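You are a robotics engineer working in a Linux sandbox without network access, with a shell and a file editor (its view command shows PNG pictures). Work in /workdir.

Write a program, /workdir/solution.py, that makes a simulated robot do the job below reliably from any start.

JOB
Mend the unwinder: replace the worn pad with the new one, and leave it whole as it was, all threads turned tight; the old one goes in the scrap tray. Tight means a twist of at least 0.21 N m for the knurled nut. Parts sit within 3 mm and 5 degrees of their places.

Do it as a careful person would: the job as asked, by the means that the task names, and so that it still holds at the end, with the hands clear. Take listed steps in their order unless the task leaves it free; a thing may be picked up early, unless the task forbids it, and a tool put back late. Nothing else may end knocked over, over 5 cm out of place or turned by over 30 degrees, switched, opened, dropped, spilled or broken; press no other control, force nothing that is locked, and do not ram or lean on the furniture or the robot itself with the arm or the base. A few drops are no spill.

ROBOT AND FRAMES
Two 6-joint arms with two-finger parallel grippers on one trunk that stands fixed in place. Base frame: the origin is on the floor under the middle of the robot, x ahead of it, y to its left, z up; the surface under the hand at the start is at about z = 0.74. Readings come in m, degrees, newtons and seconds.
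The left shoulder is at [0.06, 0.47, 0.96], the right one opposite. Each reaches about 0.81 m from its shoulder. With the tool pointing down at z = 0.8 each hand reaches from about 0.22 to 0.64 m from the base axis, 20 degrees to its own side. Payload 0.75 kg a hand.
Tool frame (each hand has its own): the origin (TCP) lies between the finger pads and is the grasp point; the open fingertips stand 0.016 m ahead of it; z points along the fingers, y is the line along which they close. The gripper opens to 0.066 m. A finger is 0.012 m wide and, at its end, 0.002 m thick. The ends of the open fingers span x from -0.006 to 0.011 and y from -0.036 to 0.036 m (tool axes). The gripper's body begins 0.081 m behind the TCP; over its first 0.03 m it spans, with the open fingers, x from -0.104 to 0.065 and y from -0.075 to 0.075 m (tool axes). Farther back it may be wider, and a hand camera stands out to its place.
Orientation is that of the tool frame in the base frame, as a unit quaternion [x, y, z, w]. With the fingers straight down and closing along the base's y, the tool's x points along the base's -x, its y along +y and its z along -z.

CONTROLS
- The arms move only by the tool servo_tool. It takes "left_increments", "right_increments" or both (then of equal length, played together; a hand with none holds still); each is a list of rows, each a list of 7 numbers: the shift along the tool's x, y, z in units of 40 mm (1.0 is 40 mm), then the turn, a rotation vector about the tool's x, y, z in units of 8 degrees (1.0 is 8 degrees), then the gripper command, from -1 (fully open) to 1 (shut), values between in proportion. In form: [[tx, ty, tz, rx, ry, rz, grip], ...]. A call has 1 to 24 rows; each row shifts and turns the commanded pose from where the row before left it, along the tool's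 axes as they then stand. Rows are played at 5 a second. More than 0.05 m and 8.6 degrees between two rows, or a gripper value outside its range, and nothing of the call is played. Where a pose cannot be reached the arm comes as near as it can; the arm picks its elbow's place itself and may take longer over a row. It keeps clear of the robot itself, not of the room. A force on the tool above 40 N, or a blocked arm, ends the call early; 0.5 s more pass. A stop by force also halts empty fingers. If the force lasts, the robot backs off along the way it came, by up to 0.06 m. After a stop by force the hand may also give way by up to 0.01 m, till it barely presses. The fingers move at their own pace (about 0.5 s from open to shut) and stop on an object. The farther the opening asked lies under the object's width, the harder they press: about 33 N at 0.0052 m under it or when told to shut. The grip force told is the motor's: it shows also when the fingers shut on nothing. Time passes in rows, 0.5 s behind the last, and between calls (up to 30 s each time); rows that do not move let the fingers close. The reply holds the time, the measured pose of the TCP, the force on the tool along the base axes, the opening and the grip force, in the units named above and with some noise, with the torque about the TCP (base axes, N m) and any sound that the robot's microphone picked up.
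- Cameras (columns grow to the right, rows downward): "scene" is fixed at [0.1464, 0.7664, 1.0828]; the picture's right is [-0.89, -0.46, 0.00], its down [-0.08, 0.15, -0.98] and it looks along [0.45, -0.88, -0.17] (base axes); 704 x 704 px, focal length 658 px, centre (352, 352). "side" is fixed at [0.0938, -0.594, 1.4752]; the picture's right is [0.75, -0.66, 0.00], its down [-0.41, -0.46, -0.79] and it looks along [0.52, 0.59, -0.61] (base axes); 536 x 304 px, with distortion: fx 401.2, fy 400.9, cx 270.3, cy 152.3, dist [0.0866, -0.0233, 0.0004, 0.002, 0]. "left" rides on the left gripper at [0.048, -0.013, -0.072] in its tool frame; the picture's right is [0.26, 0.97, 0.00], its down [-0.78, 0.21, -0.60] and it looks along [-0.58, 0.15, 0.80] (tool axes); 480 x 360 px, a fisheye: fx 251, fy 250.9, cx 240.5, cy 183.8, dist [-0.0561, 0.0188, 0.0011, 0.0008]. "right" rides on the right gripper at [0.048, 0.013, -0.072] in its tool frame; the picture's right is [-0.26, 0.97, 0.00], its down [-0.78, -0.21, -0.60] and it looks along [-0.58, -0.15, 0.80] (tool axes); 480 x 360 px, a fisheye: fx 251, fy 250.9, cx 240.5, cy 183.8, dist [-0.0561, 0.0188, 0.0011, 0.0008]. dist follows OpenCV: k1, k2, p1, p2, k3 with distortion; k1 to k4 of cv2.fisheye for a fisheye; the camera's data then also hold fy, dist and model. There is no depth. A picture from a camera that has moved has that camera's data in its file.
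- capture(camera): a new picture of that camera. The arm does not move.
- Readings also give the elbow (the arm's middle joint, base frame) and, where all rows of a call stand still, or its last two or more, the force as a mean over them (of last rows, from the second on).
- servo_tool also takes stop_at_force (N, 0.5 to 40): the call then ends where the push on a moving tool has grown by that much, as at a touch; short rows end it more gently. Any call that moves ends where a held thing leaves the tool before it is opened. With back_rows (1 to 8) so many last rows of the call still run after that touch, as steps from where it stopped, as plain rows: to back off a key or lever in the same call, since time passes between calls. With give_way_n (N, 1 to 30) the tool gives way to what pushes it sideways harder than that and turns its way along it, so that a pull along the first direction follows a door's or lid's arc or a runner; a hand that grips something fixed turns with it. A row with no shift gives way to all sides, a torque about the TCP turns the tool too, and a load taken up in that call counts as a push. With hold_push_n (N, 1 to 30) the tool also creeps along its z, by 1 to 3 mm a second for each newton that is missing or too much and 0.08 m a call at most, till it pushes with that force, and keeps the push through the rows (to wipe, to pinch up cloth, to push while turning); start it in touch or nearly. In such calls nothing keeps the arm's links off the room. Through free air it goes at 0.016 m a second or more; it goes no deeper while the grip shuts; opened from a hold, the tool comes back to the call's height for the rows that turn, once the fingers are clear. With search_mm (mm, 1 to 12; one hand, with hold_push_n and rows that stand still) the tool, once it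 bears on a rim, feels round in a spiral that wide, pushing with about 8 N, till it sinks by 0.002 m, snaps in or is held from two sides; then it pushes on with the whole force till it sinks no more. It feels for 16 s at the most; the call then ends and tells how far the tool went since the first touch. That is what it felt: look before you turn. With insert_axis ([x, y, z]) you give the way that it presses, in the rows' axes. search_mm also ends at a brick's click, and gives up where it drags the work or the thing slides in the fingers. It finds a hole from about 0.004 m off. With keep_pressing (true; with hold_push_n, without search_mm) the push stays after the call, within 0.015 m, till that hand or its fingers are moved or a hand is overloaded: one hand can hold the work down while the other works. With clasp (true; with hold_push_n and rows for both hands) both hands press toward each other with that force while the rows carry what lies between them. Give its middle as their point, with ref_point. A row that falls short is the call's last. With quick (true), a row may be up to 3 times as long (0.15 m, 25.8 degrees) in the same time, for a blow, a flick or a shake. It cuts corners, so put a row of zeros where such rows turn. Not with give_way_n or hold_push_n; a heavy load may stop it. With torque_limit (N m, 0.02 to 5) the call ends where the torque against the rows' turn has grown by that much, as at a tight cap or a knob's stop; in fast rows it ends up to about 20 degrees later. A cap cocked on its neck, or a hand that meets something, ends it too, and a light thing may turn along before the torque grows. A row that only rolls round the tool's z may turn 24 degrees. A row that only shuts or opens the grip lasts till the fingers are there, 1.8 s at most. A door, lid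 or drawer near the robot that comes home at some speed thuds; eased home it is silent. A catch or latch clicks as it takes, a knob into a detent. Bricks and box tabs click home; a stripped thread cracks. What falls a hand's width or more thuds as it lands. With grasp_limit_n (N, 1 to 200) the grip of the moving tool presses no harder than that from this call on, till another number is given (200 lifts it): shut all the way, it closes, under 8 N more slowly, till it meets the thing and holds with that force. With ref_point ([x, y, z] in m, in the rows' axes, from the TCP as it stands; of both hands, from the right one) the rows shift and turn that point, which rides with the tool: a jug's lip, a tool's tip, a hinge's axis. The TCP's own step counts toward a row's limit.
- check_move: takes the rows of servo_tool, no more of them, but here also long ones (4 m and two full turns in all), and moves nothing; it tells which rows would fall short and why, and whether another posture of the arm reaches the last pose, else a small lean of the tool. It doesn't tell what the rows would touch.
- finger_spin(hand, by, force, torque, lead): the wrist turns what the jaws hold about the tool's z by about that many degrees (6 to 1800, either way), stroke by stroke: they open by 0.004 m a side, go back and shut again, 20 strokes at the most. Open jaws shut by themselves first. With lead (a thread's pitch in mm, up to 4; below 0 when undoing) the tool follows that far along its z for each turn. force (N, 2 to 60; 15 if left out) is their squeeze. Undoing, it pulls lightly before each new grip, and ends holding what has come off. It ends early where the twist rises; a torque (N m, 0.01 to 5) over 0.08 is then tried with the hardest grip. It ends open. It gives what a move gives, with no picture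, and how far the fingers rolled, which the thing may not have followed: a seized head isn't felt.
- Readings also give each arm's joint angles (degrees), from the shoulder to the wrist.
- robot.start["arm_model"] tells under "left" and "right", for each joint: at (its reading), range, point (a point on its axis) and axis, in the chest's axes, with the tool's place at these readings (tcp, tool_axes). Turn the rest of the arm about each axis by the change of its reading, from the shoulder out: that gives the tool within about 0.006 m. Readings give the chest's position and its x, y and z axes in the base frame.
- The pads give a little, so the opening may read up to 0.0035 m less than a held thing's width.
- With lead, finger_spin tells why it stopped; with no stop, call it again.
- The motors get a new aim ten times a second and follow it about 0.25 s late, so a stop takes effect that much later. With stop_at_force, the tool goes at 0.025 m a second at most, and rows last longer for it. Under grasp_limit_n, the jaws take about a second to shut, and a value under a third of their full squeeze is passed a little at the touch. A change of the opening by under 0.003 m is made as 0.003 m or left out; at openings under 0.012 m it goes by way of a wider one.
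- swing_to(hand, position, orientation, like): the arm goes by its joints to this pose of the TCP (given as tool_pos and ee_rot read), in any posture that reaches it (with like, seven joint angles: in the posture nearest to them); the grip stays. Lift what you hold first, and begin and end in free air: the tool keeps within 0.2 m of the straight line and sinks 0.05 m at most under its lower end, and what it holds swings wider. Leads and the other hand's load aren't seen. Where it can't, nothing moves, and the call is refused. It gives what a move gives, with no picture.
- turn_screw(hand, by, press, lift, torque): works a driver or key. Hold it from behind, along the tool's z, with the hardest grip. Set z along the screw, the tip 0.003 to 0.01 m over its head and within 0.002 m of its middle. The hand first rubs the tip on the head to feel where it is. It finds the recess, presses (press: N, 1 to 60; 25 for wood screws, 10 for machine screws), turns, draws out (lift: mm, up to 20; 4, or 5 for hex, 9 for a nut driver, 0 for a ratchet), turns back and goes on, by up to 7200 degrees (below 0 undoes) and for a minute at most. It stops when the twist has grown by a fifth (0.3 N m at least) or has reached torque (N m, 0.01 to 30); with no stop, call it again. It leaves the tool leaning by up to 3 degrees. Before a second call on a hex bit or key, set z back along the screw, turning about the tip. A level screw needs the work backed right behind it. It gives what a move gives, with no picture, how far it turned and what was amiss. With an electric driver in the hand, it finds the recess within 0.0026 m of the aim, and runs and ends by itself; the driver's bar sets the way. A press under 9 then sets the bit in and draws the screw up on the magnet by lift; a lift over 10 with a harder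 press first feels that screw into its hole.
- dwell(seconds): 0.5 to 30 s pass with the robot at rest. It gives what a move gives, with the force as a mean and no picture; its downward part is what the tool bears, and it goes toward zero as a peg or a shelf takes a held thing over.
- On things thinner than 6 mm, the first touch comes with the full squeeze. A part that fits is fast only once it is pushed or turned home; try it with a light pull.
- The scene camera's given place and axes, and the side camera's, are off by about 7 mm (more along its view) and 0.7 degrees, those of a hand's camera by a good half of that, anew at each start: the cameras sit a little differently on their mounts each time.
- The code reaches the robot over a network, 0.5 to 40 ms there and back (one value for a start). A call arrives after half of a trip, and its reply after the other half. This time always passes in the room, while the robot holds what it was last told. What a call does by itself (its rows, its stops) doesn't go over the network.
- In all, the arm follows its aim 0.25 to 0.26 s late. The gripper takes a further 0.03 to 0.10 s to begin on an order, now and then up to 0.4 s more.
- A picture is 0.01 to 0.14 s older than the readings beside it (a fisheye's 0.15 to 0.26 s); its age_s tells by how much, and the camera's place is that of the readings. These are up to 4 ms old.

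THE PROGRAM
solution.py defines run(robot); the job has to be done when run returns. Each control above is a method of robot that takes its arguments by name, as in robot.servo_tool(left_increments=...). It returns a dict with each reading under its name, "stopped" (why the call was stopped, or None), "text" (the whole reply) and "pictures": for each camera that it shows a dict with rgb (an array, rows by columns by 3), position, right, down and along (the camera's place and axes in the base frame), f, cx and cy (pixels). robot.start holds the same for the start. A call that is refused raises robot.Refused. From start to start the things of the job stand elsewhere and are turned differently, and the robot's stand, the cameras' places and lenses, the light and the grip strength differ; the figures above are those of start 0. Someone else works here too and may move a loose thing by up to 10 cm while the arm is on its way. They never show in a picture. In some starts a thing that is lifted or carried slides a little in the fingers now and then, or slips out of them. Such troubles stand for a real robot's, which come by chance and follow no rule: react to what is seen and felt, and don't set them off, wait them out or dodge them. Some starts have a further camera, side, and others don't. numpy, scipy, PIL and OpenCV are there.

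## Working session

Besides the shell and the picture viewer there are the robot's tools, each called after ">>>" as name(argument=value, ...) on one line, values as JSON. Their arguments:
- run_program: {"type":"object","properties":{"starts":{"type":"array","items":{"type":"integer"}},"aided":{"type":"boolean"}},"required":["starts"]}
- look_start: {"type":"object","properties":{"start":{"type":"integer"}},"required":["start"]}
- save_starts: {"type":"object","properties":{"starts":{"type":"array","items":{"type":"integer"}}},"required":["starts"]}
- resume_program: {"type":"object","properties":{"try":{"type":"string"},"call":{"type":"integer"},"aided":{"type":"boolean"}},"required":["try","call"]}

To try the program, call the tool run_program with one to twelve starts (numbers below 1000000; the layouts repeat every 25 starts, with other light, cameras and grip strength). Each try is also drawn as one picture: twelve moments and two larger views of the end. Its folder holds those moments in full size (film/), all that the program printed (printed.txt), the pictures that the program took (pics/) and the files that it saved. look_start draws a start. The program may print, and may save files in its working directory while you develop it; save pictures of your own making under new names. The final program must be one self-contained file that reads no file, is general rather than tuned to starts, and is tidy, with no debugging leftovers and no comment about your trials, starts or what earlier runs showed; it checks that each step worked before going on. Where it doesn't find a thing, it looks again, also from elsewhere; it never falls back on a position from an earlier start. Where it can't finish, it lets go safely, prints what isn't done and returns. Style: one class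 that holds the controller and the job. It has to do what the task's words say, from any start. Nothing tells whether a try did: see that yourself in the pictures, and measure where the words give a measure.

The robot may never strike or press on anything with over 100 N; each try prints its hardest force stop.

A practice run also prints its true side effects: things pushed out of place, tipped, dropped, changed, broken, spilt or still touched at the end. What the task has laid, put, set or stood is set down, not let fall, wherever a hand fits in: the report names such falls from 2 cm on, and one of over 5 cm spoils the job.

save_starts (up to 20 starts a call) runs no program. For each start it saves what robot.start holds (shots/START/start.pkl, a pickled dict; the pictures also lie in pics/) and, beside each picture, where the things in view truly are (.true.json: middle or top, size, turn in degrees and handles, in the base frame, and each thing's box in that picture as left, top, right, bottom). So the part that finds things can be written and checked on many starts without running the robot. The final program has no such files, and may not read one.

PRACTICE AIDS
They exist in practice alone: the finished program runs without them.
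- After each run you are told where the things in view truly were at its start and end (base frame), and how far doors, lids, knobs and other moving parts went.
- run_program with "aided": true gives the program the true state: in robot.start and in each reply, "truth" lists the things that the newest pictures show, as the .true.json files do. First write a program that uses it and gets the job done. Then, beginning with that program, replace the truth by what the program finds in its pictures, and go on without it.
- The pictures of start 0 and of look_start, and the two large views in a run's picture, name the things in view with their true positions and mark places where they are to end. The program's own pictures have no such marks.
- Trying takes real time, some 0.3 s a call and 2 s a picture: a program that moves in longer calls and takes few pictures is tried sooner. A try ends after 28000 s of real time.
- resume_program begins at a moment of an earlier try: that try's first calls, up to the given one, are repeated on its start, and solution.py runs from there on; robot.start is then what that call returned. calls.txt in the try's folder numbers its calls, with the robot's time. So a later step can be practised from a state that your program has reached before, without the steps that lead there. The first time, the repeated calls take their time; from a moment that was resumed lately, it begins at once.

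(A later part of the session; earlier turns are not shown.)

View /workdir/runs/030_start417/film.png

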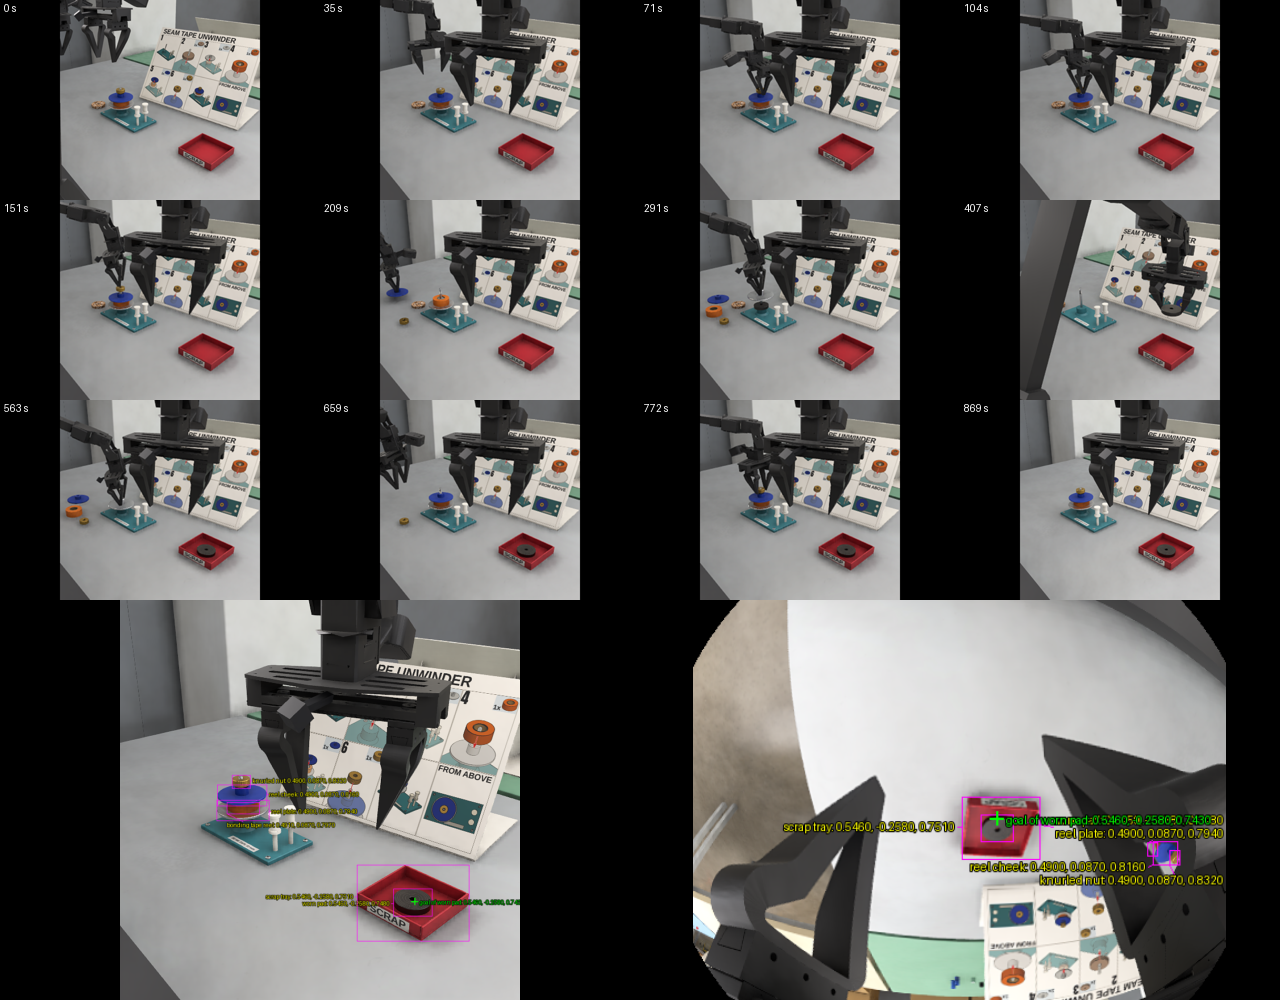

